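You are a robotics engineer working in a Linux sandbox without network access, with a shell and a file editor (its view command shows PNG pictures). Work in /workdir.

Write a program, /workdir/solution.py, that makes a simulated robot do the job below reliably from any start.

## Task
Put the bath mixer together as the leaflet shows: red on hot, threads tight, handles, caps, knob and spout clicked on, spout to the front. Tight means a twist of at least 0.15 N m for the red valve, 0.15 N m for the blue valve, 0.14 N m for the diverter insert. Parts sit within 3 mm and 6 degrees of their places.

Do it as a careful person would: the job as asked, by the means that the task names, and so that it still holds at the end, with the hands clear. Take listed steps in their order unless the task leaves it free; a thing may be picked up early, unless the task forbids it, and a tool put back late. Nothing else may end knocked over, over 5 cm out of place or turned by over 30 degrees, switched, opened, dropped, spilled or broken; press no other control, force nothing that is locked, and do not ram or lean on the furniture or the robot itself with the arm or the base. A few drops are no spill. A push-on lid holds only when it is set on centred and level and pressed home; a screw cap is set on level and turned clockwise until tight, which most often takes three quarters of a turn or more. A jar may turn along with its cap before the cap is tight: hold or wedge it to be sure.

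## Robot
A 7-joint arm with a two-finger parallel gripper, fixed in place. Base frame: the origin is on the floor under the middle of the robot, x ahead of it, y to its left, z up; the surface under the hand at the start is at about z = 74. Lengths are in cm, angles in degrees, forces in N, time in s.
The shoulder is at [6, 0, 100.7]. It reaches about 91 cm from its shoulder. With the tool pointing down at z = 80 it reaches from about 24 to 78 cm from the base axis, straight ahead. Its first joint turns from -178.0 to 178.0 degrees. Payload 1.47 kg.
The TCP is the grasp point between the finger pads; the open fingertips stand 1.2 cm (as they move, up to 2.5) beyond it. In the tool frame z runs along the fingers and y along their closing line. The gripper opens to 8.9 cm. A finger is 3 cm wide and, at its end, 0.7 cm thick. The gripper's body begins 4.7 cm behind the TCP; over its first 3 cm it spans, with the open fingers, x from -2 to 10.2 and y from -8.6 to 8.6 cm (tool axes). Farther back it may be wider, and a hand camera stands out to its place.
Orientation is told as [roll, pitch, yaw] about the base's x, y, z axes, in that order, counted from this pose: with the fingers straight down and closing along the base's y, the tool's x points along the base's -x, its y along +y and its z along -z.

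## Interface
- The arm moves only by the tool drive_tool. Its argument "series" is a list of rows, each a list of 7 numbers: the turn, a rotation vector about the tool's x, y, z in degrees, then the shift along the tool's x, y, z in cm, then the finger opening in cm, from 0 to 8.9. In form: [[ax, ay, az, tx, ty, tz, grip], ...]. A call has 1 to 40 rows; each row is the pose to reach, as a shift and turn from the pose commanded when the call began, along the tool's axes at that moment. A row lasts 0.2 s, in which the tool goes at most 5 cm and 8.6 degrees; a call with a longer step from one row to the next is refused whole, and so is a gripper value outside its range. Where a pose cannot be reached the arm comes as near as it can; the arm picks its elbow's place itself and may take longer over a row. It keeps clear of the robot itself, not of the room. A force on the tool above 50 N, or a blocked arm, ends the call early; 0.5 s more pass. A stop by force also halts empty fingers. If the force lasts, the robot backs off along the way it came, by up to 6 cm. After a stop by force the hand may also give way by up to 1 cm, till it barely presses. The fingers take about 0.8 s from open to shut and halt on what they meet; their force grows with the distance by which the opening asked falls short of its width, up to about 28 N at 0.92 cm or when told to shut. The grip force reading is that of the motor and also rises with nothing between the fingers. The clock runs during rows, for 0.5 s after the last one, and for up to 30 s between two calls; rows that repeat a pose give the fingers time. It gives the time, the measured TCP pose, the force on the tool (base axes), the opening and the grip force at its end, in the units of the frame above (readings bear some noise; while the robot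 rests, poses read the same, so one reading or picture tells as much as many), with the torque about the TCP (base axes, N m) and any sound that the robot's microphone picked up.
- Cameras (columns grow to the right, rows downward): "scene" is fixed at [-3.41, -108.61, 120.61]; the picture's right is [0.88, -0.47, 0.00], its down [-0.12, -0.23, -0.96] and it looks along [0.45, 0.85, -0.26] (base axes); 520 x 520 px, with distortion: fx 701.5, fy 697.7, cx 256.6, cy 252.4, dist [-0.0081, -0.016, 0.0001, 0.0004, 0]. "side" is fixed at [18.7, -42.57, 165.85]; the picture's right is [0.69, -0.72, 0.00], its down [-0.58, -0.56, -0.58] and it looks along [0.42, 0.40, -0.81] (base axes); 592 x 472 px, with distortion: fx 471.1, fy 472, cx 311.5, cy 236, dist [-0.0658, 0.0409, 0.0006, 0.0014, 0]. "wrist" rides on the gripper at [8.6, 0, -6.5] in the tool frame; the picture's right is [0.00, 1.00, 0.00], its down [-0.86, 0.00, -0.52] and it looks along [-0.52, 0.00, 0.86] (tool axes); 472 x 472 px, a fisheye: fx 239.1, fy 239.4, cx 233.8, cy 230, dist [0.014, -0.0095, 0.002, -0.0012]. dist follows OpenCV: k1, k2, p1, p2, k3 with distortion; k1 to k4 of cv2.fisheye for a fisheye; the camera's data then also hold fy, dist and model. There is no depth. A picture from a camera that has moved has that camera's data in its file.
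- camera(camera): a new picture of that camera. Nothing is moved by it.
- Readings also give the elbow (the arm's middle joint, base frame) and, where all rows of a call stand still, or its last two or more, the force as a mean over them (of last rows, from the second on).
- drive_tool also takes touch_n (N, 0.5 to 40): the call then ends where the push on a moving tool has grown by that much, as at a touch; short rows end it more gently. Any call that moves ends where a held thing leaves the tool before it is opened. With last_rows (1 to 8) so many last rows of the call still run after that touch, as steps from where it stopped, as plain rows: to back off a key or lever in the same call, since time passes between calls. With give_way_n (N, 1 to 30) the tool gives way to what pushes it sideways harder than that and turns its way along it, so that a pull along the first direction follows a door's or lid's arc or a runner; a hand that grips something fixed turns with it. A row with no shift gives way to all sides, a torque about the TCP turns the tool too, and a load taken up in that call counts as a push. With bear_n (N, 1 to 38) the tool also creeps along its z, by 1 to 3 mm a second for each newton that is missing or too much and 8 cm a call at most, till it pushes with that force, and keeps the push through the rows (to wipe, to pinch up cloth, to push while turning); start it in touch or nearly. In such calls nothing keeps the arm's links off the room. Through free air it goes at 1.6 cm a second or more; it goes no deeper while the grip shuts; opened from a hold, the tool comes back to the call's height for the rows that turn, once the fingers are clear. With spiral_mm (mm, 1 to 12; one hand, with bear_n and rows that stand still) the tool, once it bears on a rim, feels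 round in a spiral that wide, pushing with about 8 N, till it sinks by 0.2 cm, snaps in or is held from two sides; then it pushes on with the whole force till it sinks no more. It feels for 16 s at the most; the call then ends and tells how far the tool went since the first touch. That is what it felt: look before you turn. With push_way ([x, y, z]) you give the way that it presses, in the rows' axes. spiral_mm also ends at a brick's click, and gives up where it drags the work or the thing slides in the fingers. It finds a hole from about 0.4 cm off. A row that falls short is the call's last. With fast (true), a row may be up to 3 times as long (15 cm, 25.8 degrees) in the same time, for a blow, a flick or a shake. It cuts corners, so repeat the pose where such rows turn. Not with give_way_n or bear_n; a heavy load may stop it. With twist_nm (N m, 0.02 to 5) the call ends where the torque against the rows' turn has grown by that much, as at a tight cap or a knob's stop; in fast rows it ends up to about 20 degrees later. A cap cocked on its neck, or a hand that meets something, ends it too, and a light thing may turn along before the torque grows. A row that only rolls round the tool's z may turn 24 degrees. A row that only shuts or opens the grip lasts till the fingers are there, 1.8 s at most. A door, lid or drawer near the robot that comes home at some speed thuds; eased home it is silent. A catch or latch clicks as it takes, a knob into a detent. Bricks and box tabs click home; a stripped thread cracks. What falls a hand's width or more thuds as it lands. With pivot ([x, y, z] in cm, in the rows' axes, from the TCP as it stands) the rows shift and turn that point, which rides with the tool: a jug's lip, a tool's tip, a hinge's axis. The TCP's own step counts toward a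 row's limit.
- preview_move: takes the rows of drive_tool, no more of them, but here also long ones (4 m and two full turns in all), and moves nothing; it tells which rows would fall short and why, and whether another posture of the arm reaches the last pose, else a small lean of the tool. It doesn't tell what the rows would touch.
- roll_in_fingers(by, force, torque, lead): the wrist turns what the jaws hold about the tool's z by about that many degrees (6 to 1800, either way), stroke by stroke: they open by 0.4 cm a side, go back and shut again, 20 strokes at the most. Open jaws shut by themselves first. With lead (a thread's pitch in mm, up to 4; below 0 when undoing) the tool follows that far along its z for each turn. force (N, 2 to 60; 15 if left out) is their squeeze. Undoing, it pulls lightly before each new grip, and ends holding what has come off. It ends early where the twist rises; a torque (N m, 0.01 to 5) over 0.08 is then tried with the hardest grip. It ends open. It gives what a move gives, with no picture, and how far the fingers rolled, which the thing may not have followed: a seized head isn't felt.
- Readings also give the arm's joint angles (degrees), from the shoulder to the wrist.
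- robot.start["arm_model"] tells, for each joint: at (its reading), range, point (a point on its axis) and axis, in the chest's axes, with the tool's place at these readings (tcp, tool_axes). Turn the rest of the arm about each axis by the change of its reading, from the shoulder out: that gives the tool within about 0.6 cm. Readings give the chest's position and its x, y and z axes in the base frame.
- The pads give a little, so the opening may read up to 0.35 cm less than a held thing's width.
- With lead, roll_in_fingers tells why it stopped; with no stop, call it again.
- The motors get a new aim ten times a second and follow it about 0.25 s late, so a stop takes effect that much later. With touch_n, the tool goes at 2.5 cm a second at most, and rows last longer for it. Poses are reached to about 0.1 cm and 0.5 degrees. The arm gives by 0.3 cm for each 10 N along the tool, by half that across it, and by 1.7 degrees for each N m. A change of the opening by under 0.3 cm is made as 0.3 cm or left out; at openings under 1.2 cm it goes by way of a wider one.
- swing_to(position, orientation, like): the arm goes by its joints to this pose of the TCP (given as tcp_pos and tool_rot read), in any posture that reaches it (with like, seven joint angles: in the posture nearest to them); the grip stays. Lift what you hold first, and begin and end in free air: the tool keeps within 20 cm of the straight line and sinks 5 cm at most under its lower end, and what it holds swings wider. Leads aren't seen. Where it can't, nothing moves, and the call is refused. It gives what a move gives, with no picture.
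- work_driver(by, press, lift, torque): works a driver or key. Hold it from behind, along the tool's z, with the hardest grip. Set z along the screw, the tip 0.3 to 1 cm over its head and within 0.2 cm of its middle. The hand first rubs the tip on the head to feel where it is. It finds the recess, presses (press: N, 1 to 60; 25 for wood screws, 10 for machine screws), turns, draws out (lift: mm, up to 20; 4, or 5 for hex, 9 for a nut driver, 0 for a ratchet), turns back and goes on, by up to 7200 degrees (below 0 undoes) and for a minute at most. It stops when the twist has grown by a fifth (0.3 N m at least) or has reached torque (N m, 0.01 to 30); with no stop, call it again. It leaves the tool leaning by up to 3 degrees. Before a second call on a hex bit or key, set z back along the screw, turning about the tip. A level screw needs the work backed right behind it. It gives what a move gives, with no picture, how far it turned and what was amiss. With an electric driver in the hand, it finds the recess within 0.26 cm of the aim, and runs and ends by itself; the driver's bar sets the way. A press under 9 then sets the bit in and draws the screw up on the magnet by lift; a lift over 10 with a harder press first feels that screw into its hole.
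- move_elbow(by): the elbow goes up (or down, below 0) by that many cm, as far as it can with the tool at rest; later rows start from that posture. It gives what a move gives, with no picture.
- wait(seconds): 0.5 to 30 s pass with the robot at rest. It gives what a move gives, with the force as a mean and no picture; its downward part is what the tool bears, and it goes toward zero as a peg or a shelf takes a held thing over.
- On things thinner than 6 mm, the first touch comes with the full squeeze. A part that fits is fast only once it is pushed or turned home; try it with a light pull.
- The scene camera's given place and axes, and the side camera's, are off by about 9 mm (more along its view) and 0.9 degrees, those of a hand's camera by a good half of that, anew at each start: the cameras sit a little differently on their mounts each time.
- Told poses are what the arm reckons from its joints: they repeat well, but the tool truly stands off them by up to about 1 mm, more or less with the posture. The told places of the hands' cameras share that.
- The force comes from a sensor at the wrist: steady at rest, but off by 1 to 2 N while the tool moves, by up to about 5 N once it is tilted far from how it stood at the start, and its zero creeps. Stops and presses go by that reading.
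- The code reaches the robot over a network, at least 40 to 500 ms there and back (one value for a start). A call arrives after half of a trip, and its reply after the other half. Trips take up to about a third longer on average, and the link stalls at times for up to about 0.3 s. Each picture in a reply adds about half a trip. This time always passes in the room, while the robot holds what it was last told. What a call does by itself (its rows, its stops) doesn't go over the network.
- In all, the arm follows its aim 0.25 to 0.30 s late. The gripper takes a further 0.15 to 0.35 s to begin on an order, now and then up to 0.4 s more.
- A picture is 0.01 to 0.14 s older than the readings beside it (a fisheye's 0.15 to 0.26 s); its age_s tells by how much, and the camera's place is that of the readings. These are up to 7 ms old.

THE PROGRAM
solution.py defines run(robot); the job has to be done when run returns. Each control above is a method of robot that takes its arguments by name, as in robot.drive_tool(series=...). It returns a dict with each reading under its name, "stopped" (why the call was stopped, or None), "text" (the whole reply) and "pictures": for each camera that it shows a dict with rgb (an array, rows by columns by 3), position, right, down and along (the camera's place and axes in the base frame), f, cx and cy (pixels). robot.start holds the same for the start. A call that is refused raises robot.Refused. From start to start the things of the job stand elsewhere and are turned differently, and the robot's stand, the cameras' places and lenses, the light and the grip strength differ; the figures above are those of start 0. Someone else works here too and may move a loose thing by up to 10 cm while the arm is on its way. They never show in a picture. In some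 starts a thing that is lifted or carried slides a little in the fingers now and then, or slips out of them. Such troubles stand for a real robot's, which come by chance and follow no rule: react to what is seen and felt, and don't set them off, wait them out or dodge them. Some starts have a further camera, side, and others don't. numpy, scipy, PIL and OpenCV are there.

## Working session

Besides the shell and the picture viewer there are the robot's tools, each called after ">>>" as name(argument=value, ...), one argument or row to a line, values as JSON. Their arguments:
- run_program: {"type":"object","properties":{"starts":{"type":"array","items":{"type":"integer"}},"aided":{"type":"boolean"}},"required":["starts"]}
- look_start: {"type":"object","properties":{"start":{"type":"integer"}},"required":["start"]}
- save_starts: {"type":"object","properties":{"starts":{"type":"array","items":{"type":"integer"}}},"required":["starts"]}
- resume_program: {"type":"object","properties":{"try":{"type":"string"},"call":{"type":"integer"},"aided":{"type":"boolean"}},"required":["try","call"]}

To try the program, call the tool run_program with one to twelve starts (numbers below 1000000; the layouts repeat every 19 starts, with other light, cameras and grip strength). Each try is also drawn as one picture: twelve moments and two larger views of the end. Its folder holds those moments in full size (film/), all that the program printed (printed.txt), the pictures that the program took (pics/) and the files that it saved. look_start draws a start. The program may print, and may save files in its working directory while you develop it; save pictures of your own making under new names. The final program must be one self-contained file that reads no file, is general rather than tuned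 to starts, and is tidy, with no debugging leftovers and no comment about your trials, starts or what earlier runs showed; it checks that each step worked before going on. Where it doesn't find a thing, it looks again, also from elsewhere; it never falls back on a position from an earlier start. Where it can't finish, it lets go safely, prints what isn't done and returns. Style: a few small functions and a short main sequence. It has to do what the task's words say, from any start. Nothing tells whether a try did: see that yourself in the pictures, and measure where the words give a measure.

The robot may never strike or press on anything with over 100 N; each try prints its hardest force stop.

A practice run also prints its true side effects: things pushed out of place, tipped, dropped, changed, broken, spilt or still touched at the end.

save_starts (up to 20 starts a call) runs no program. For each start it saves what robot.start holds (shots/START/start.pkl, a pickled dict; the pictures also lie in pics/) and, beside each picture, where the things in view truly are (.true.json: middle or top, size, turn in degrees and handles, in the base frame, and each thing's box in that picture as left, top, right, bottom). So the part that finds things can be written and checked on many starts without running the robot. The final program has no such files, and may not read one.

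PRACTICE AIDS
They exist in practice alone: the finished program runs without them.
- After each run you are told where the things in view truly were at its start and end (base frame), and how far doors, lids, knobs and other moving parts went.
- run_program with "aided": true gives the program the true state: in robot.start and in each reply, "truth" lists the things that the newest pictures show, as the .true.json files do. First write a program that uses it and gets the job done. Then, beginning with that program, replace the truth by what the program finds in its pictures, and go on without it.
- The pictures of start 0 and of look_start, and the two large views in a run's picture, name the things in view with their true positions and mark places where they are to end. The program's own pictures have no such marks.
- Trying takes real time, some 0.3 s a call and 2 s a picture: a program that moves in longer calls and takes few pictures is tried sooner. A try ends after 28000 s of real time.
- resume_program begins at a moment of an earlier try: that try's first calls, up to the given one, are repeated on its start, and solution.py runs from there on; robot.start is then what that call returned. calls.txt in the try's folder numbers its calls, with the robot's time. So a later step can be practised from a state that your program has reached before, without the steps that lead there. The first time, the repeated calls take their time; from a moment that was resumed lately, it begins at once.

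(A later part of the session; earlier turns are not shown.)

>>> run_program(
  starts=[0,1,2,4,5,6,7,8,9,10,11,12],
  aided=true,
)

```text
start 0: the program ran to its end; ended at 25 s after 20 calls; force stops 0; side effects: none; picture: runs/016_start0/film.png
truly, at the start (base frame, cm): chrome shroud middle [73.5, 36.2, 75.1], turned 170.0 degrees; chrome shroud middle [65.9, 29.5, 75.1], turned -47.0 degrees; spout ring middle [41.0, 30.5, 74.5], turned -169.0 degrees; red valve middle [48.6, 27.7, 75.2], turned 149.0 degrees; blue valve middle [46.9, -7.7, 75.2], turned -137.0 degrees; red cross handle middle [47.5, -33.0, 75.3], turned 48.0 degrees; blue cross handle middle [64.7, -34.5, 75.3], turned -135.0 degrees; red index cap middle [53.6, -4.8, 74.8], turned -36.0 degrees; blue index cap middle [54.7, -20.6, 74.8], turned -38.0 degrees; diverter insert middle [64.5, -14.6, 75.2], turned 154.0 degrees; diverter knob middle [45.6, 37.8, 75.2], turned 153.0 degrees; swan spout middle [66.1, -23.4, 80.5], turned -103.0 degrees; valve holder middle [59.0, 19.0, 75.2], turned -90.0 degrees
truly, at the end (base frame, cm): chrome shroud middle [73.5, 36.2, 75.1], turned 170.0 degrees; chrome shroud middle [65.9, 29.5, 75.1], turned -47.0 degrees; spout ring middle [41.0, 30.5, 74.5], turned -169.0 degrees; red valve middle [48.6, 27.7, 75.2], turned 149.0 degrees; blue valve middle [46.9, -7.7, 75.2], turned -137.0 degrees; red cross handle middle [47.5, -33.0, 75.3], turned 48.0 degrees; blue cross handle middle [64.7, -34.5, 75.3], turned -135.0 degrees; red index cap middle [53.6, -4.8, 74.8], turned -36.0 degrees; blue index cap middle [54.7, -20.6, 74.8], turned -38.0 degrees; diverter insert middle [64.5, -14.6, 75.2], turned 154.0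 degrees; diverter knob middle [45.6, 37.8, 75.2], turned 153.0 degrees; swan spout middle [66.1, -23.4, 80.5], turned -103.0 degrees; valve holder middle [59.0, 19.0, 75.2], turned -90.0 degrees; leaflet middle [88.5, 5.2, 87.3], turned -84.0 degrees; spout holder middle [66.3, -23.5, 76.9], turned -103.0 degrees

start 1: the program ran to its end; ended at 25 s after 20 calls; force stops 0; side effects: none; picture: runs/016_start1/film.png
truly, at the start (base frame, cm): chrome shroud middle [45.1, 18.3, 75.1], turned -48.0 degrees; chrome shroud middle [62.7, 31.8, 75.1], turned 178.0 degrees; spout ring middle [76.8, 17.7, 74.5], turned -141.0 degrees; red valve middle [77.7, 5.0, 75.2], turned -90.0 degrees; blue valve middle [77.3, -8.0, 75.2], turned 168.0 degrees; red cross handle middle [42.2, -36.6, 75.3], turned -82.0 degrees; blue cross handle middle [55.2, -42.7, 75.3], turned -84.0 degrees; red index cap middle [45.0, -13.6, 74.8], turned 173.0 degrees; blue index cap middle [51.4, -26.3, 74.8], turned -102.0 degrees; diverter insert middle [64.7, 5.4, 75.2], turned -19.0 degrees; diverter knob middle [51.4, -5.9, 75.2], turned -9.0 degrees; swan spout middle [64.6, -30.4, 80.5], turned -83.0 degrees; spout holder middle [64.8, -30.4, 76.9], turned -83.0 degrees; valve holder middle [53.1, 5.9, 75.2], turned -68.0 degrees
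truly, at the end (base frame, cm): chrome shroud middle [45.1, 18.3, 75.1], turned -48.0 degrees; chrome shroud middle [62.7, 31.8, 75.1], turned 178.0 degrees; spout ring middle [76.8, 17.7, 74.5], turned -141.0 degrees; red valve middle [77.7, 5.0, 75.2], turned -90.0 degrees; blue valve middle [77.3, -8.0, 75.2], turned 168.0 degrees; red cross handle middle [42.2, -36.6, 75.3], turned -82.0 degrees; blue cross handle middle [55.2, -42.7, 75.3], turned -84.0 degrees; red index cap middle [45.0, -13.6, 74.8], turned 173.0 degrees; blue index cap middle [51.4, -26.3, 74.8], turned -102.0 degrees; diverter insert middle [64.7, 5.4, 75.2], turned -19.0 degrees; diverter knob middle [51.4, -5.9, 75.2], turned -9.0 degrees; swan spout middle [64.6, -30.4, 80.5], turned -83.0 degrees; valve holder middle [53.1, 5.9, 75.2], turned -68.0 degrees; leaflet middle [94.0, -4.1, 87.3], turned -94.0 degrees; spout holder middle [64.8, -30.4, 76.9], turned -83.0 degrees

start 2: the program ran to its end; ended at 35 s after 20 calls; force stops 0; side effects: none; picture: runs/016_start2/film.png
truly, at the start (base frame, cm): chrome shroud middle [43.3, 3.0, 75.1], turned -140.0 degrees; chrome shroud middle [74.2, -8.2, 75.1], turned 85.0 degrees; spout ring middle [40.8, -16.8, 74.5], turned 48.0 degrees; red valve middle [73.4, -17.0, 75.2], turned 158.0 degrees; blue valve middle [46.4, 17.7, 75.2], turned -63.0 degrees; red cross handle middle [48.3, -39.3, 75.3], turned -95.0 degrees; blue cross handle middle [60.2, -43.5, 75.3], turned -29.0 degrees; red index cap middle [52.8, -8.1, 74.8], turned 14.0 degrees; blue index cap middle [52.1, -14.1, 74.8], turned -98.0 degrees; diverter insert middle [61.2, 31.7, 75.2], turned -178.0 degrees; diverter knob middle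 [60.3, 15.3, 75.2], turned -35.0 degrees; swan spout middle [47.2, -28.4, 80.5], turned -113.0 degrees; spout holder middle [47.3, -28.5, 76.9], turned -113.0 degrees
truly, at the end (base frame, cm): chrome shroud middle [43.3, 3.0, 75.1], turned -140.0 degrees; chrome shroud middle [74.2, -8.2, 75.1], turned 85.0 degrees; spout ring middle [40.8, -16.8, 74.5], turned 48.0 degrees; red valve middle [73.4, -17.0, 75.2], turned 158.0 degrees; blue valve middle [46.4, 17.7, 75.2], turned -63.0 degrees; red cross handle middle [48.3, -39.3, 75.3], turned -95.0 degrees; blue cross handle middle [60.2, -43.5, 75.3], turned -29.0 degrees; red index cap middle [52.8, -8.1, 74.8], turned 14.0 degrees; blue index cap middle [52.1, -14.1, 74.8], turned -98.0 degrees; diverter insert middle [61.2, 31.7, 75.2], turned -178.0 degrees; diverter knob middle [60.3, 15.3, 75.2], turned -35.0 degrees; swan spout middle [47.2, -28.4, 80.5], turned -113.0 degrees; valve holder middle [59.0, 9.0, 75.2], turned -90.0 degrees; leaflet middle [92.8, -10.1, 87.3], turned -78.0 degrees; spout holder middle [47.3, -28.5, 76.9], turned -113.0 degrees

start 4: the program ran to its end; ended at 31 s after 20 calls; force stops 0; side effects: none; picture: runs/016_start4/film.png
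truly, at the start (base frame, cm): chrome shroud middle [73.6, 1.2, 75.1], turned 21.0 degrees; chrome shroud middle [72.2, 16.2, 75.1], turned 138.0 degrees; spout ring middle [41.6, -17.4, 74.5], turned -175.0 degrees; red valve middle [68.4, 38.1, 75.2], turned 96.0 degrees; blue valve middle [44.9, 4.8, 75.2], turned -44.0 degrees; red cross handle middle [48.9, -35.6, 75.3], turned 27.0 degrees; blue cross handle middle [63.0, -35.4, 75.3], turned -58.0 degrees; red index cap middle [51.5, -1.1, 74.8], turned -99.0 degrees; blue index cap middle [51.3, -9.1, 74.8], turned 88.0 degrees; diverter insert middle [54.0, -1.7, 75.4], turned -172.0 degrees; diverter knob middle [50.5, 24.8, 75.2], turned 2.0 degrees; swan spout middle [59.4, -13.2, 77.1], turned -114.0 degrees; spout holder middle [59.0, -21.0, 76.9], turned -90.0 degrees
truly, at the end (base frame, cm): chrome shroud middle [73.6, 1.2, 75.1], turned 21.0 degrees; chrome shroud middle [72.2, 16.2, 75.1], turned 138.0 degrees; spout ring middle [41.6, -17.4, 74.5], turned -175.0 degrees; red valve middle [68.4, 38.1, 75.2], turned 96.0 degrees; blue valve middle [44.9, 4.8, 75.2], turned -44.0 degrees; red cross handle middle [48.9, -35.6, 75.3], turned 27.0 degrees; blue cross handle middle [63.0, -35.4, 75.3], turned -58.0 degrees; red index cap middle [51.5, -1.1, 74.8], turned -99.0 degrees; blue index cap middle [51.3, -9.1, 74.8], turned 88.0 degrees; diverter insert middle [54.0, -1.7, 75.4], turned -172.0 degrees; diverter knob middle [50.5, 24.8, 75.2], turned 2.0 degrees; swan spout middle [59.4, -13.2, 77.1], turned -114.0 degrees; valve holder middle [59.0, 19.0, 75.2], turned -90.0 degrees; spout holder middle [59.0, -21.0, 76.9], turned -90.0 degrees; leaflet middle [90.7, -7.0, 87.3], turned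 -85.0 degrees

start 5: the program ran to its end; ended at 25 s after 20 calls; force stops 0; side effects: none; picture: runs/016_start5/film.png
truly, at the start (base frame, cm): chrome shroud middle [39.6, 4.6, 75.1], turned -176.0 degrees; chrome shroud middle [66.4, 45.2, 75.1], turned -179.0 degrees; spout ring middle [72.2, 7.4, 74.5], turned -160.0 degrees; red valve middle [37.7, 19.3, 75.2], turned 14.0 degrees; blue valve middle [59.1, 26.6, 75.2], turned 65.0 degrees; red cross handle middle [52.2, -27.4, 75.3], turned -53.0 degrees; blue cross handle middle [69.7, -31.4, 75.3], turned -34.0 degrees; red index cap middle [47.1, -1.6, 74.8], turned 89.0 degrees; blue index cap middle [39.5, -11.2, 74.8], turned 79.0 degrees; diverter insert middle [47.7, 7.9, 75.2], turned 147.0 degrees; diverter knob middle [60.4, 34.8, 75.2], turned 20.0 degrees; swan spout middle [65.8, -21.2, 80.5], turned -89.0 degrees; spout holder middle [66.0, -21.2, 76.9], turned -89.0 degrees
truly, at the end (base frame, cm): chrome shroud middle [39.6, 4.6, 75.1], turned -176.0 degrees; chrome shroud middle [66.4, 45.2, 75.1], turned -179.0 degrees; spout ring middle [72.2, 7.4, 74.5], turned -160.0 degrees; red valve middle [37.7, 19.3, 75.2], turned 14.0 degrees; blue valve middle [59.1, 26.6, 75.2], turned 65.0 degrees; red cross handle middle [52.2, -27.4, 75.3], turned -53.0 degrees; blue cross handle middle [69.7, -31.4, 75.3], turned -34.0 degrees; red index cap middle [47.1, -1.6, 74.8], turned 89.0 degrees; blue index cap middle [39.5, -11.2, 74.8], turned 79.0 degrees; diverter insert middle [47.7, 7.9, 75.2], turned 147.0 degrees; diverter knob middle [60.4, 34.8, 75.2], turned 20.0 degrees; swan spout middle [65.8, -21.2, 80.5], turned -89.0 degrees; valve holder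 middle [59.0, 19.0, 75.2], turned -90.0 degrees; spout holder middle [66.0, -21.2, 76.9], turned -89.0 degrees; leaflet middle [91.4, 7.8, 87.3], turned -96.0 degrees

start 6: the program ran to its end; ended at 27 s after 20 calls; force stops 0; side effects: none; picture: runs/016_start6/film.png
truly, at the start (base frame, cm): chrome shroud middle [74.8, 29.9, 75.1], turned 32.0 degrees; chrome shroud middle [45.9, 8.1, 75.1], turned 158.0 degrees; spout ring middle [43.0, -20.3, 74.5], turned -158.0 degrees; red valve middle [48.4, 17.8, 75.2], turned 177.0 degrees; blue valve middle [48.2, 27.1, 75.2], turned -28.0 degrees; red cross handle middle [52.7, -40.6, 75.3], turned -100.0 degrees; blue cross handle middle [69.5, -43.7, 75.3], turned -51.0 degrees; red index cap middle [46.6, -9.0, 74.8], turned 11.0 degrees; blue index cap middle [54.8, -23.9, 74.8], turned 56.0 degrees; diverter insert middle [57.0, 34.3, 75.2], turned -17.0 degrees; diverter knob middle [59.1, 26.1, 75.2], turned -91.0 degrees; swan spout middle [58.0, -31.4, 80.5], turned -91.0 degrees; spout holder middle [58.2, -31.4, 76.9], turned -91.0 degrees
truly, at the end (base frame, cm): chrome shroud middle [74.8, 29.9, 75.1], turned 32.0 degrees; chrome shroud middle [45.9, 8.1, 75.1], turned 158.0 degrees; spout ring middle [43.0, -20.3, 74.5], turned -158.0 degrees; red valve middle [48.4, 17.8, 75.2], turned 177.0 degrees; blue valve middle [48.2, 27.1, 75.2], turned -28.0 degrees; red cross handle middle [52.7, -40.6, 75.3], turned -100.0 degrees; blue cross handle middle [69.5, -43.7, 75.3], turned -51.0 degrees; red index cap middle [46.6, -9.0, 74.8], turned 11.0 degrees; blue index cap middle [54.8, -23.9, 74.8], turned 56.0 degrees; diverter insert middle [57.0, 34.3, 75.2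], turned -17.0 degrees; diverter knob middle [59.1, 26.1, 75.2], turned -91.0 degrees; swan spout middle [58.0, -31.4, 80.5], turned -91.0 degrees; valve holder middle [59.0, 9.0, 75.2], turned -90.0 degrees; leaflet middle [91.1, -10.9, 87.3], turned -79.0 degrees; spout holder middle [58.2, -31.4, 76.9], turned -91.0 degrees

start 7: the program ran to its end; ended at 25 s after 20 calls; force stops 0; side effects: none; picture: runs/016_start7/film.png
truly, at the start (base frame, cm): chrome shroud middle [52.8, -2.0, 75.1], turned 177.0 degrees; chrome shroud middle [64.9, 22.7, 75.1], turned -52.0 degrees; spout ring middle [80.3, 5.1, 74.5], turned 26.0 degrees; red valve middle [45.2, -0.6, 75.2], turned -178.0 degrees; blue valve middle [58.2, 25.8, 75.2], turned 136.0 degrees; red cross handle middle [44.4, -29.4, 75.3], turned -49.0 degrees; blue cross handle middle [79.6, -33.6, 75.3], turned -38.0 degrees; red index cap middle [57.8, -9.5, 74.8], turned 124.0 degrees; blue index cap middle [58.3, -14.6, 74.8], turned 124.0 degrees; diverter insert middle [50.4, -11.3, 75.2], turned -30.0 degrees; diverter knob middle [60.1, 36.5, 75.2], turned -131.0 degrees; swan spout middle [65.7, -26.0, 80.5], turned -83.0 degrees; valve holder middle [64.0, 14.0, 75.2], turned -90.0 degrees
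truly, at the end (base frame, cm): chrome shroud middle [52.8, -2.0, 75.1], turned 177.0 degrees; chrome shroud middle [64.9, 22.7, 75.1], turned -52.0 degrees; spout ring middle [80.3, 5.1, 74.5], turned 26.0 degrees; red valve middle [45.2, -0.6, 75.2], turned -178.0 degrees; blue valve middle [58.2, 25.8, 75.2], turned 136.0 degrees; red cross handle middle [44.4, -29.4, 75.3], turned -49.0 degrees; blue cross handle middle [79.6, -33.6, 75.3], turned -38.0 degrees; red index cap middle [57.8, -9.5, 74.8], turned 124.0 degrees; blue index cap middle [58.3, -14.6, 74.8], turned 124.0 degrees; diverter insert middle [50.4, -11.3, 75.2], turned -30.0 degrees; diverter knob middle [60.1, 36.5, 75.2], turned -131.0 degrees; swan spout middle [65.7, -26.0, 80.5], turned -83.0 degrees; valve holder middle [64.0, 14.0, 75.2], turned -90.0 degrees; spout holder middle [65.9, -26.0, 76.9], turned -83.0 degrees; leaflet middle [95.6, -0.4, 87.3], turned -91.0 degrees

start 8: the program ran to its end; ended at 32 s after 20 calls; force stops 0; side effects: none; picture: runs/016_start8/film.png
truly, at the start (base frame, cm): chrome shroud middle [66.4, 16.6, 75.1], turned 164.0 degrees; chrome shroud middle [57.3, 21.6, 75.1], turned -129.0 degrees; spout ring middle [78.8, -12.4, 74.5], turned -161.0 degrees; red valve middle [77.6, 6.2, 75.2], turned 42.0 degrees; blue valve middle [47.5, 21.3, 75.2], turned -62.0 degrees; red cross handle middle [58.5, -43.2, 75.3], turned -90.0 degrees; blue cross handle middle [78.2, -36.1, 75.3], turned -92.0 degrees; red index cap middle [53.9, -19.0, 74.8], turned -87.0 degrees; blue index cap middle [48.8, -22.6, 74.8], turned 18.0 degrees; diverter insert middle [49.9, -5.1, 75.2], turned 60.0 degrees; diverter knob middle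 [54.2, 32.0, 75.2], turned -70.0 degrees; swan spout middle [65.6, -30.5, 80.5], turned -102.0 degrees
truly, at the end (base frame, cm): chrome shroud middle [66.4, 16.6, 75.1], turned 164.0 degrees; chrome shroud middle [57.3, 21.6, 75.1], turned -129.0 degrees; spout ring middle [78.8, -12.4, 74.5], turned -161.0 degrees; red valve middle [77.6, 6.2, 75.2], turned 42.0 degrees; blue valve middle [47.5, 21.3, 75.2], turned -62.0 degrees; red cross handle middle [58.5, -43.2, 75.3], turned -90.0 degrees; blue cross handle middle [78.2, -36.1, 75.3], turned -92.0 degrees; red index cap middle [53.9, -19.0, 74.8], turned -87.0 degrees; blue index cap middle [48.8, -22.6, 74.8], turned 18.0 degrees; diverter insert middle [49.9, -5.1, 75.2], turned 60.0 degrees; diverter knob middle [54.2, 32.0, 75.2], turned -70.0 degrees; swan spout middle [65.6, -30.5, 80.5], turned -102.0 degrees; valve holder middle [64.0, 9.0, 75.2], turned -90.0 degrees; leaflet middle [95.6, -12.6, 87.3], turned -98.0 degrees; spout holder middle [65.7, -30.5, 76.9], turned -102.0 degrees

start 9: the program ran to its end; ended at 27 s after 20 calls; force stops 0; side effects: none; picture: runs/016_start9/film.png
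truly, at the start (base frame, cm): chrome shroud middle [77.7, 27.0, 75.1], turned 25.0 degrees; chrome shroud middle [61.1, 38.6, 75.1], turned 38.0 degrees; spout ring middle [40.4, 18.0, 74.5], turned -45.0 degrees; red valve middle [77.8, 16.8, 75.2], turned -33.0 degrees; blue valve middle [41.4, 3.2, 75.2], turned 126.0 degrees; red cross handle middle [51.1, -35.9, 75.3], turned 168.0 degrees; blue cross handle middle [64.2, -30.1, 75.3], turned -65.0 degrees; red index cap middle [46.7, -6.8, 74.8], turned -105.0 degrees; blue index cap middle [52.0, -11.6, 74.8], turned -78.0 degrees; diverter insert middle [47.0, 2.5, 75.2], turned -118.0 degrees; diverter knob middle [51.8, 35.6, 75.2], turned -164.0 degrees; swan spout middle [59.5, -20.6, 78.5], turned 6.0 degrees; spout holder middle [59.0, -21.1, 76.9], turned -90.0 degrees
truly, at the end (base frame, cm): chrome shroud middle [77.7, 27.0, 75.1], turned 25.0 degrees; chrome shroud middle [61.1, 38.6, 75.1], turned 38.0 degrees; spout ring middle [40.4, 18.0, 74.5], turned -45.0 degrees; red valve middle [77.8, 16.8, 75.2], turned -33.0 degrees; blue valve middle [41.4, 3.2, 75.2], turned 126.0 degrees; red cross handle middle [51.1, -35.9, 75.3], turned 168.0 degrees; blue cross handle middle [64.2, -30.1, 75.3], turned -65.0 degrees; red index cap middle [46.7, -6.8, 74.8], turned -105.0 degrees; blue index cap middle [52.0, -11.6, 74.8], turned -78.0 degrees; diverter insert middle [47.0, 2.5, 75.2], turned -118.0 degrees; diverter knob middle [51.8, 35.6, 75.2], turned -164.0 degrees; swan spout middle [59.5, -20.6, 78.5], turned 6.0 degrees; valve holder middle [59.0, 19.0, 75.2], turned -90.0 degrees; leaflet middle [87.6, -10.3, 87.3], turned -93.0 degrees; spout holder middle [59.0, -21.1, 76.9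], turned -90.0 degrees

start 10: the program ran to its end; ended at 28 s after 20 calls; force stops 0; side effects: none; picture: runs/016_start10/film.png
truly, at the start (base frame, cm): chrome shroud middle [44.0, 10.3, 75.1], turned 152.0 degrees; chrome shroud middle [68.3, 27.9, 75.1], turned -8.0 degrees; spout ring middle [44.4, 16.9, 74.5], turned -96.0 degrees; red valve middle [53.2, -6.9, 75.2], turned 154.0 degrees; blue valve middle [51.4, 32.2, 75.2], turned 171.0 degrees; red cross handle middle [41.2, -28.0, 75.3], turned -77.0 degrees; blue cross handle middle [64.4, -35.6, 75.3], turned 148.0 degrees; red index cap middle [50.3, 2.7, 74.8], turned -57.0 degrees; blue index cap middle [47.1, -10.8, 74.8], turned -90.0 degrees; diverter insert middle [59.0, 39.1, 75.2], turned -108.0 degrees; diverter knob middle [59.0, 48.4, 75.2], turned -138.0 degrees; swan spout middle [57.9, -18.6, 80.5], turned -96.0 degrees; spout holder middle [58.0, -18.6, 76.9], turned -96.0 degrees; valve holder middle [59.0, 19.0, 75.2], turned -90.0 degrees; leaflet middle [84.3, -5.2, 87.3], turned -75.0 degrees
truly, at the end (base frame, cm): chrome shroud middle [44.0, 10.3, 75.1], turned 152.0 degrees; chrome shroud middle [68.3, 27.9, 75.1], turned -8.0 degrees; spout ring middle [44.4, 16.9, 74.5], turned -96.0 degrees; red valve middle [53.2, -6.9, 75.2], turned 154.0 degrees; blue valve middle [51.4, 32.2, 75.2], turned 171.0 degrees; red cross handle middle [41.2, -28.0, 75.3], turned -77.0 degrees; blue cross handle middle [64.4, -35.6, 75.3], turned 148.0 degrees; red index cap middle [50.3, 2.7, 74.8], turned -57.0 degrees; blue index cap middle [47.1, -10.8, 74.8], turned -90.0 degrees; diverter insert middle [59.0, 39.1, 75.2], turned -108.0 degrees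; diverter knob middle [59.0, 48.4, 75.2], turned -138.0 degrees; swan spout middle [57.9, -18.6, 80.5], turned -96.0 degrees; valve holder middle [59.0, 19.0, 75.2], turned -90.0 degrees; leaflet middle [84.3, -5.2, 87.3], turned -75.0 degrees; spout holder middle [58.0, -18.6, 76.9], turned -96.0 degrees

start 11: the program ran to its end; ended at 33 s after 20 calls; force stops 0; side effects: none; picture: runs/016_start11/film.png
truly, at the start (base frame, cm): chrome shroud middle [74.3, 28.2, 75.1], turned -17.0 degrees; chrome shroud middle [74.7, 0.0, 75.1], turned 57.0 degrees; spout ring middle [47.4, 1.5, 74.5], turned 67.0 degrees; red valve middle [73.5, 17.7, 75.2], turned 168.0 degrees; blue valve middle [64.9, 37.2, 75.2], turned 152.0 degrees; red cross handle middle [42.0, -30.7, 75.3], turned -73.0 degrees; blue cross handle middle [64.5, -30.6, 75.3], turned -53.0 degrees; red index cap middle [50.1, -5.4, 74.8], turned -111.0 degrees; blue index cap middle [49.9, -11.5, 74.8], turned -86.0 degrees; diverter insert middle [54.2, 28.0, 75.2], turned -154.0 degrees; diverter knob middle [66.9, 28.2, 75.2], turned 4.0 degrees; swan spout middle [50.0, -18.6, 80.5], turned -89.0 degrees; spout holder middle [50.1, -18.6, 76.9], turned -89.0 degrees
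truly, at the end (base frame, cm): chrome shroud middle [74.3, 28.2, 75.1], turned -17.0 degrees; chrome shroud middle [74.7, 0.0, 75.1], turned 57.0 degrees; spout ring middle [47.4, 1.5, 74.5], turned 67.0 degrees; red valve middle [73.5, 17.7, 75.2], turned 168.0 degrees; blue valve middle [64.9, 37.2, 75.2], turned 152.0 degrees; red cross handle middle [42.0, -30.7, 75.3], turned -73.0 degrees; blue cross handle middle [64.5, -30.6, 75.3], turned -53.0 degrees; red index cap middle [50.1, -5.4, 74.8], turned -111.0 degrees; blue index cap middle [49.9, -11.5, 74.8], turned -86.0 degrees; diverter insert middle [54.2, 28.0, 75.2], turned -154.0 degrees; diverter knob middle [66.9, 28.2, 75.2], turned 4.0 degrees; swan spout middle [50.0, -18.6, 80.5], turned -89.0 degrees; valve holder middle [59.0, 19.0, 75.2], turned -90.0 degrees; spout holder middle [50.1, -18.6, 76.9], turned -89.0 degrees; leaflet middle [91.6, 8.6, 87.3], turned -82.0 degrees

start 12: the program ran to its end; ended at 26 s after 20 calls; force stops 0; side effects: none; picture: runs/016_start12/film.png
truly, at the start (base frame, cm): chrome shroud middle [40.2, 13.5, 75.1], turned -87.0 degrees; chrome shroud middle [46.0, 21.2, 75.1], turned -57.0 degrees; spout ring middle [42.7, -13.0, 74.5], turned 70.0 degrees; red valve middle [67.6, 31.9, 75.2], turned 153.0 degrees; blue valve middle [48.0, 7.9, 75.2], turned -27.0 degrees; red cross handle middle [46.1, -26.2, 75.3], turned -168.0 degrees; blue cross handle middle [68.3, -29.1, 75.3], turned -84.0 degrees; red index cap middle [51.9, -3.4, 74.8], turned 137.0 degrees; blue index cap middle [51.8, -12.0, 74.8], turned 76.0 degrees; diverter insert middle [74.5, 19.3, 75.2], turned -44.0 degrees; diverter knob middle [46.9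, 27.0, 75.2], turned -180.0 degrees; swan spout middle [59.3, -19.8, 78.6], turned 2.0 degrees; spout holder middle [59.0, -21.0, 76.9], turned -90.0 degrees
truly, at the end (base frame, cm): chrome shroud middle [40.2, 13.5, 75.1], turned -87.0 degrees; chrome shroud middle [46.0, 21.2, 75.1], turned -57.0 degrees; spout ring middle [42.7, -13.0, 74.5], turned 70.0 degrees; red valve middle [67.6, 31.9, 75.2], turned 153.0 degrees; blue valve middle [48.0, 7.9, 75.2], turned -27.0 degrees; red cross handle middle [46.1, -26.2, 75.3], turned -168.0 degrees; blue cross handle middle [68.3, -29.1, 75.3], turned -84.0 degrees; red index cap middle [51.9, -3.4, 74.8], turned 137.0 degrees; blue index cap middle [51.8, -12.0, 74.8], turned 76.0 degrees; diverter insert middle [74.5, 19.3, 75.2], turned -44.0 degrees; diverter knob middle [46.9, 27.0, 75.2], turned -180.0 degrees; swan spout middle [59.3, -19.8, 78.6], turned 2.0 degrees; valve holder middle [59.0, 19.0, 75.2], turned -90.0 degrees; spout holder middle [59.0, -21.0, 76.9], turned -90.0 degrees; leaflet middle [88.5, -12.2, 87.3], turned -74.0 degrees
```

```bash
cd /workdir/runs; ls -d */ | tail -12 | tr '\n' ' '; ls -l --time-style=full-iso */calls.txt | tail -12 | awk '{print $7}' | cut -c1-8 | tr '\n' ' '
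```

```text
016_start0/ 016_start1/ 016_start10/ 016_start11/ 016_start12/ 016_start2/ 016_start4/ 016_start5/ 016_start6/ 016_start7/ 016_start8/ 016_start9/ 00:00:00 00:00:00 00:00:00 00:00:00 00:00:00 00:00:00 00:00:00 00:00:00 00:00:00 00:00:00 00:00:00 00:00:00 
```

```bash
cd /workdir; ls; ls dev runs; cat dev/arm.py; cat dev/ex.py
```

```text
dev
pics
runs
shots
show.py
solution.py
start0
dev:
arm.py
base.py
cal0.py
e1.py
e10.py
e11.py
e2.py
e3.py
e4.py
e5.py
e6.py
e7.py
e8.py
e9.py
ex.py
kin.py
m2.py
meas.py
truth.py
view.py

runs:
002_start3
003_start3
005_start3
006_start3
007_start3
008_start3
009_start3
010_start3
011_start3
012_start3
013_start3
014_start3
015_start3
016_start0
016_start1
016_start10
016_start11
016_start12
016_start2
016_start4
016_start5
016_start6
016_start7
016_start8
016_start9
import numpy as np, cv2, pickle
from scipy.spatial.transform import Rotation
np.set_printoptions(precision=2, suppress=True, linewidth=160)
UP = np.array([0.0, 0.0, 1.0])
DOWN_POSE = np.diag([-1.0, 1.0, -1.0])
TABLE = 74.0
def turn(vector): return cv2.Rodrigues(np.radians(np.asarray(vector, float)))[0]
def turn_vector(R): return Rotation.from_matrix(R).as_rotvec(degrees=True)
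def heading(a): return np.array([np.cos(np.radians(a)), np.sin(np.radians(a)), 0.0])
def bearing(v): return float(np.degrees(np.arctan2(v[1], v[0])))
def wrap(a, period=360): return (a + period / 2) % period - period / 2
def outward(p): return bearing([p[0] - 6, p[1]])
def tool(yaw, tilt=0): return turn([0, 0, yaw + 180]) @ DOWN_POSE @ turn([0, tilt, 0])
def tip(opening): return np.sqrt(5.5 ** 2 - (opening - 1.8) ** 2 / 4) - 3.0
class Arm:
    def __init__(s, robot):
        s.robot = robot; s.model = robot.start['arm_model']; s.grip = 8.9; s.n = 0
        s.note(robot.start)
    def note(s, r):
        s.calls = getattr(s, 'calls', 0) + 1
        if s.calls > 250 or r['time'] - s.robot.start['time'] > 500: raise SystemError('watchdog')
        s.last = r; s.p = np.array(r['tcp_pos'], float)
        s.R = Rotation.from_euler('xyz', r['tool_rot'], degrees=True).as_matrix() @ DOWN_POSE
        s.F = np.array(r['ft_force']); s.opening = r['opening']
        return r
    def forward(s, q):
        m = s.model; R = np.eye(3); t = np.array(s.robot.start['chest position']); pts = []; axs = []
        for at, p, ax, a in zip(m['at'], np.array(m['point']), np.array(m['axis']), q):
            pts.append(R @ p + t); axs.append(R @ ax); Q = turn(ax * (a - at)); t = t + R @ (p - Q @ p); R = R @ Q
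        return R @ m['tcp'] + t, R @ np.array(m['tool_axes']).T, np.array(pts), np.array(axs)
    def posture(s, p, R):
        q = np.array([outward(p - 25 * R[:, 2]), 15, 0, 100, 0, 60, 0.0]); q[6] = wrap(q[0] - bearing(R[:, 1]) - 90)
        w = np.array([1, 1, 0, 1, 1, 1, 1])
        for _ in range(60):
            p1, R1, pts, axs = s.forward(q)
            e = np.r_[(p - p1) / 30, np.radians(turn_vector(R @ R1.T))]
            if np.linalg.norm(e) < 1e-3:
                q[6] = wrap(q[6]); return q
            J = np.vstack([np.cross(axs, p1 - pts).T / 30, axs.T]) * w
            q += np.clip(np.degrees(J.T @ np.linalg.solve(J @ J.T + 1e-3 * np.eye(6), e)), -15, 15)
    def swing(s, p, R):
        p = np.array(p, float); q = s.posture(p, R)
        rpy = Rotation.from_matrix(R @ DOWN_POSE).as_euler('xyz', degrees=True)
        s.note(s.robot.swing_to(position=p.tolist(), orientation=rpy.tolist(), like=q.tolist()))
        if np.linalg.norm(s.p - p) > .3: print('swing off', p, s.p, s.last['stopped'])
    def drive(s, rows, **kw):
        return s.note(s.robot.drive_tool(series=np.asarray(rows, float).tolist(), **kw))
    def move(s, p=None, R=None, grip=None, step=3.0, rest=1, **kw):
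        p = s.p if p is None else np.array(p, float); R = s.R if R is None else R
        if grip is not None: s.grip = grip
        d = s.R.T @ (p - s.p); w = turn_vector(s.R.T @ R)
        n = int(min(40 - rest, max(1, np.ceil(np.linalg.norm(d) / step), np.ceil(np.linalg.norm(w) / 8))))
        return s.drive([[*(w * k), *(d * k), s.grip] for k in np.minimum(np.arange(1, n + 1 + rest) / n, 1)], **kw)
    def jaws(s, grip):
        s.grip = grip; return s.drive([[0] * 6 + [grip]] * 3)
    def say(s, tag=''):
        l = s.last
        extra = {k: v for k, v in l.items() if not k.startswith('stopped') and k not in ('stopped','text','time','tcp_pos','tool_rot','ft_force','torque','opening','gripper_force','joint angles','elbow',"joints allow a turn about the tool's z of",'chest position','chest axes','truth','pictures')}
        print(tag, 't', l['time'], 'p', l['tcp_pos'], 'r', l['tool_rot'], 'F', l['ft_force'], 'T', l['torque'], 'o', l['opening'], 'gf', l['gripper_force'], (l['stopped'] or '').replace('; the commanded pose now lies on the row\'s line, as far along as the tool got','').replace('the force on the tool changed by as much as was asked','touch'), extra or '')
    def pic(s, name=None, cam='wrist'):
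        r = s.robot.camera(camera=cam)
        c = dict(r['pictures'][cam]); c['tcp'] = s.last['tcp_pos']; c['rpy'] = s.last['tool_rot']; c['opening'] = s.last['opening']; c['truth'] = r.get('truth')
        pickle.dump(c, open('v%03d.pkl' % s.n, 'wb')); s.n += 1
        if name: print('pic', s.n - 1, name)
        return c
    def true(s, name):
        t=[x for x in s.robot.camera(camera='side').get('truth') if x['name']==name]
        print('   truth', name, [(x['centre'],x['yaw'],x['tilt']) for x in t]); return t
def brief(a,tag=''):
    l=a.last; ex={k:v for k,v in l.items() if not k.startswith('stopped') and k not in ('mean force','text','time','tcp_pos','tool_rot','ft_force','torque','opening','gripper_force','joint angles','elbow',"joints allow a turn about the tool's z of",'chest position','chest axes','truth','pictures')}
    print(tag,l['tcp_pos'],'F',l.get('mean force',l['ft_force']),'o',l['opening'],(l['stopped'] or '')[:60],ex or '')
def pick(a,c,ztip,w,yaw,tilt=0,H=96):
    R=tool(yaw,tilt); c=np.array(c,float)
    p=np.array([c[0],c[1],ztip])-R[:,2]*tip(w)
    a.move([a.p[0],a.p[1],max(H,a.p[2])]); a.jaws(w+1.6)
    a.swing([p[0],p[1],H-3],R); a.move(p+UP*3,R); a.move(p,R,touch_n=4); a.jaws(0); brief(a,'picked'); a.pic()
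    off=a.R.T@(np.array([c[0],c[1],74])-a.p)
    a.move([p[0],p[1],H],R); return off
def profile(a,n,d):
    for k in range(n):
        a.drive([[0,0,0,*(a.R.T@(-UP*d)),a.grip]]*2); brief(a)
        if a.last['stopped'] or a.F[2]>42: break
def press(a):
    for f in (12,18,24,30,36,42):
        a.move(a.p-UP*4,step=.5,touch_n=f if f<41 else 40); brief(a,' press %d'%f)
        if 'heard' in a.last: break
def lay(c,ax,s,al,R,low=-1.0):
    A=c+ax*s+UP*low
    return A-R[:,2]*2.5+R[:,0]*1.5*np.sign(R[2,0])
```

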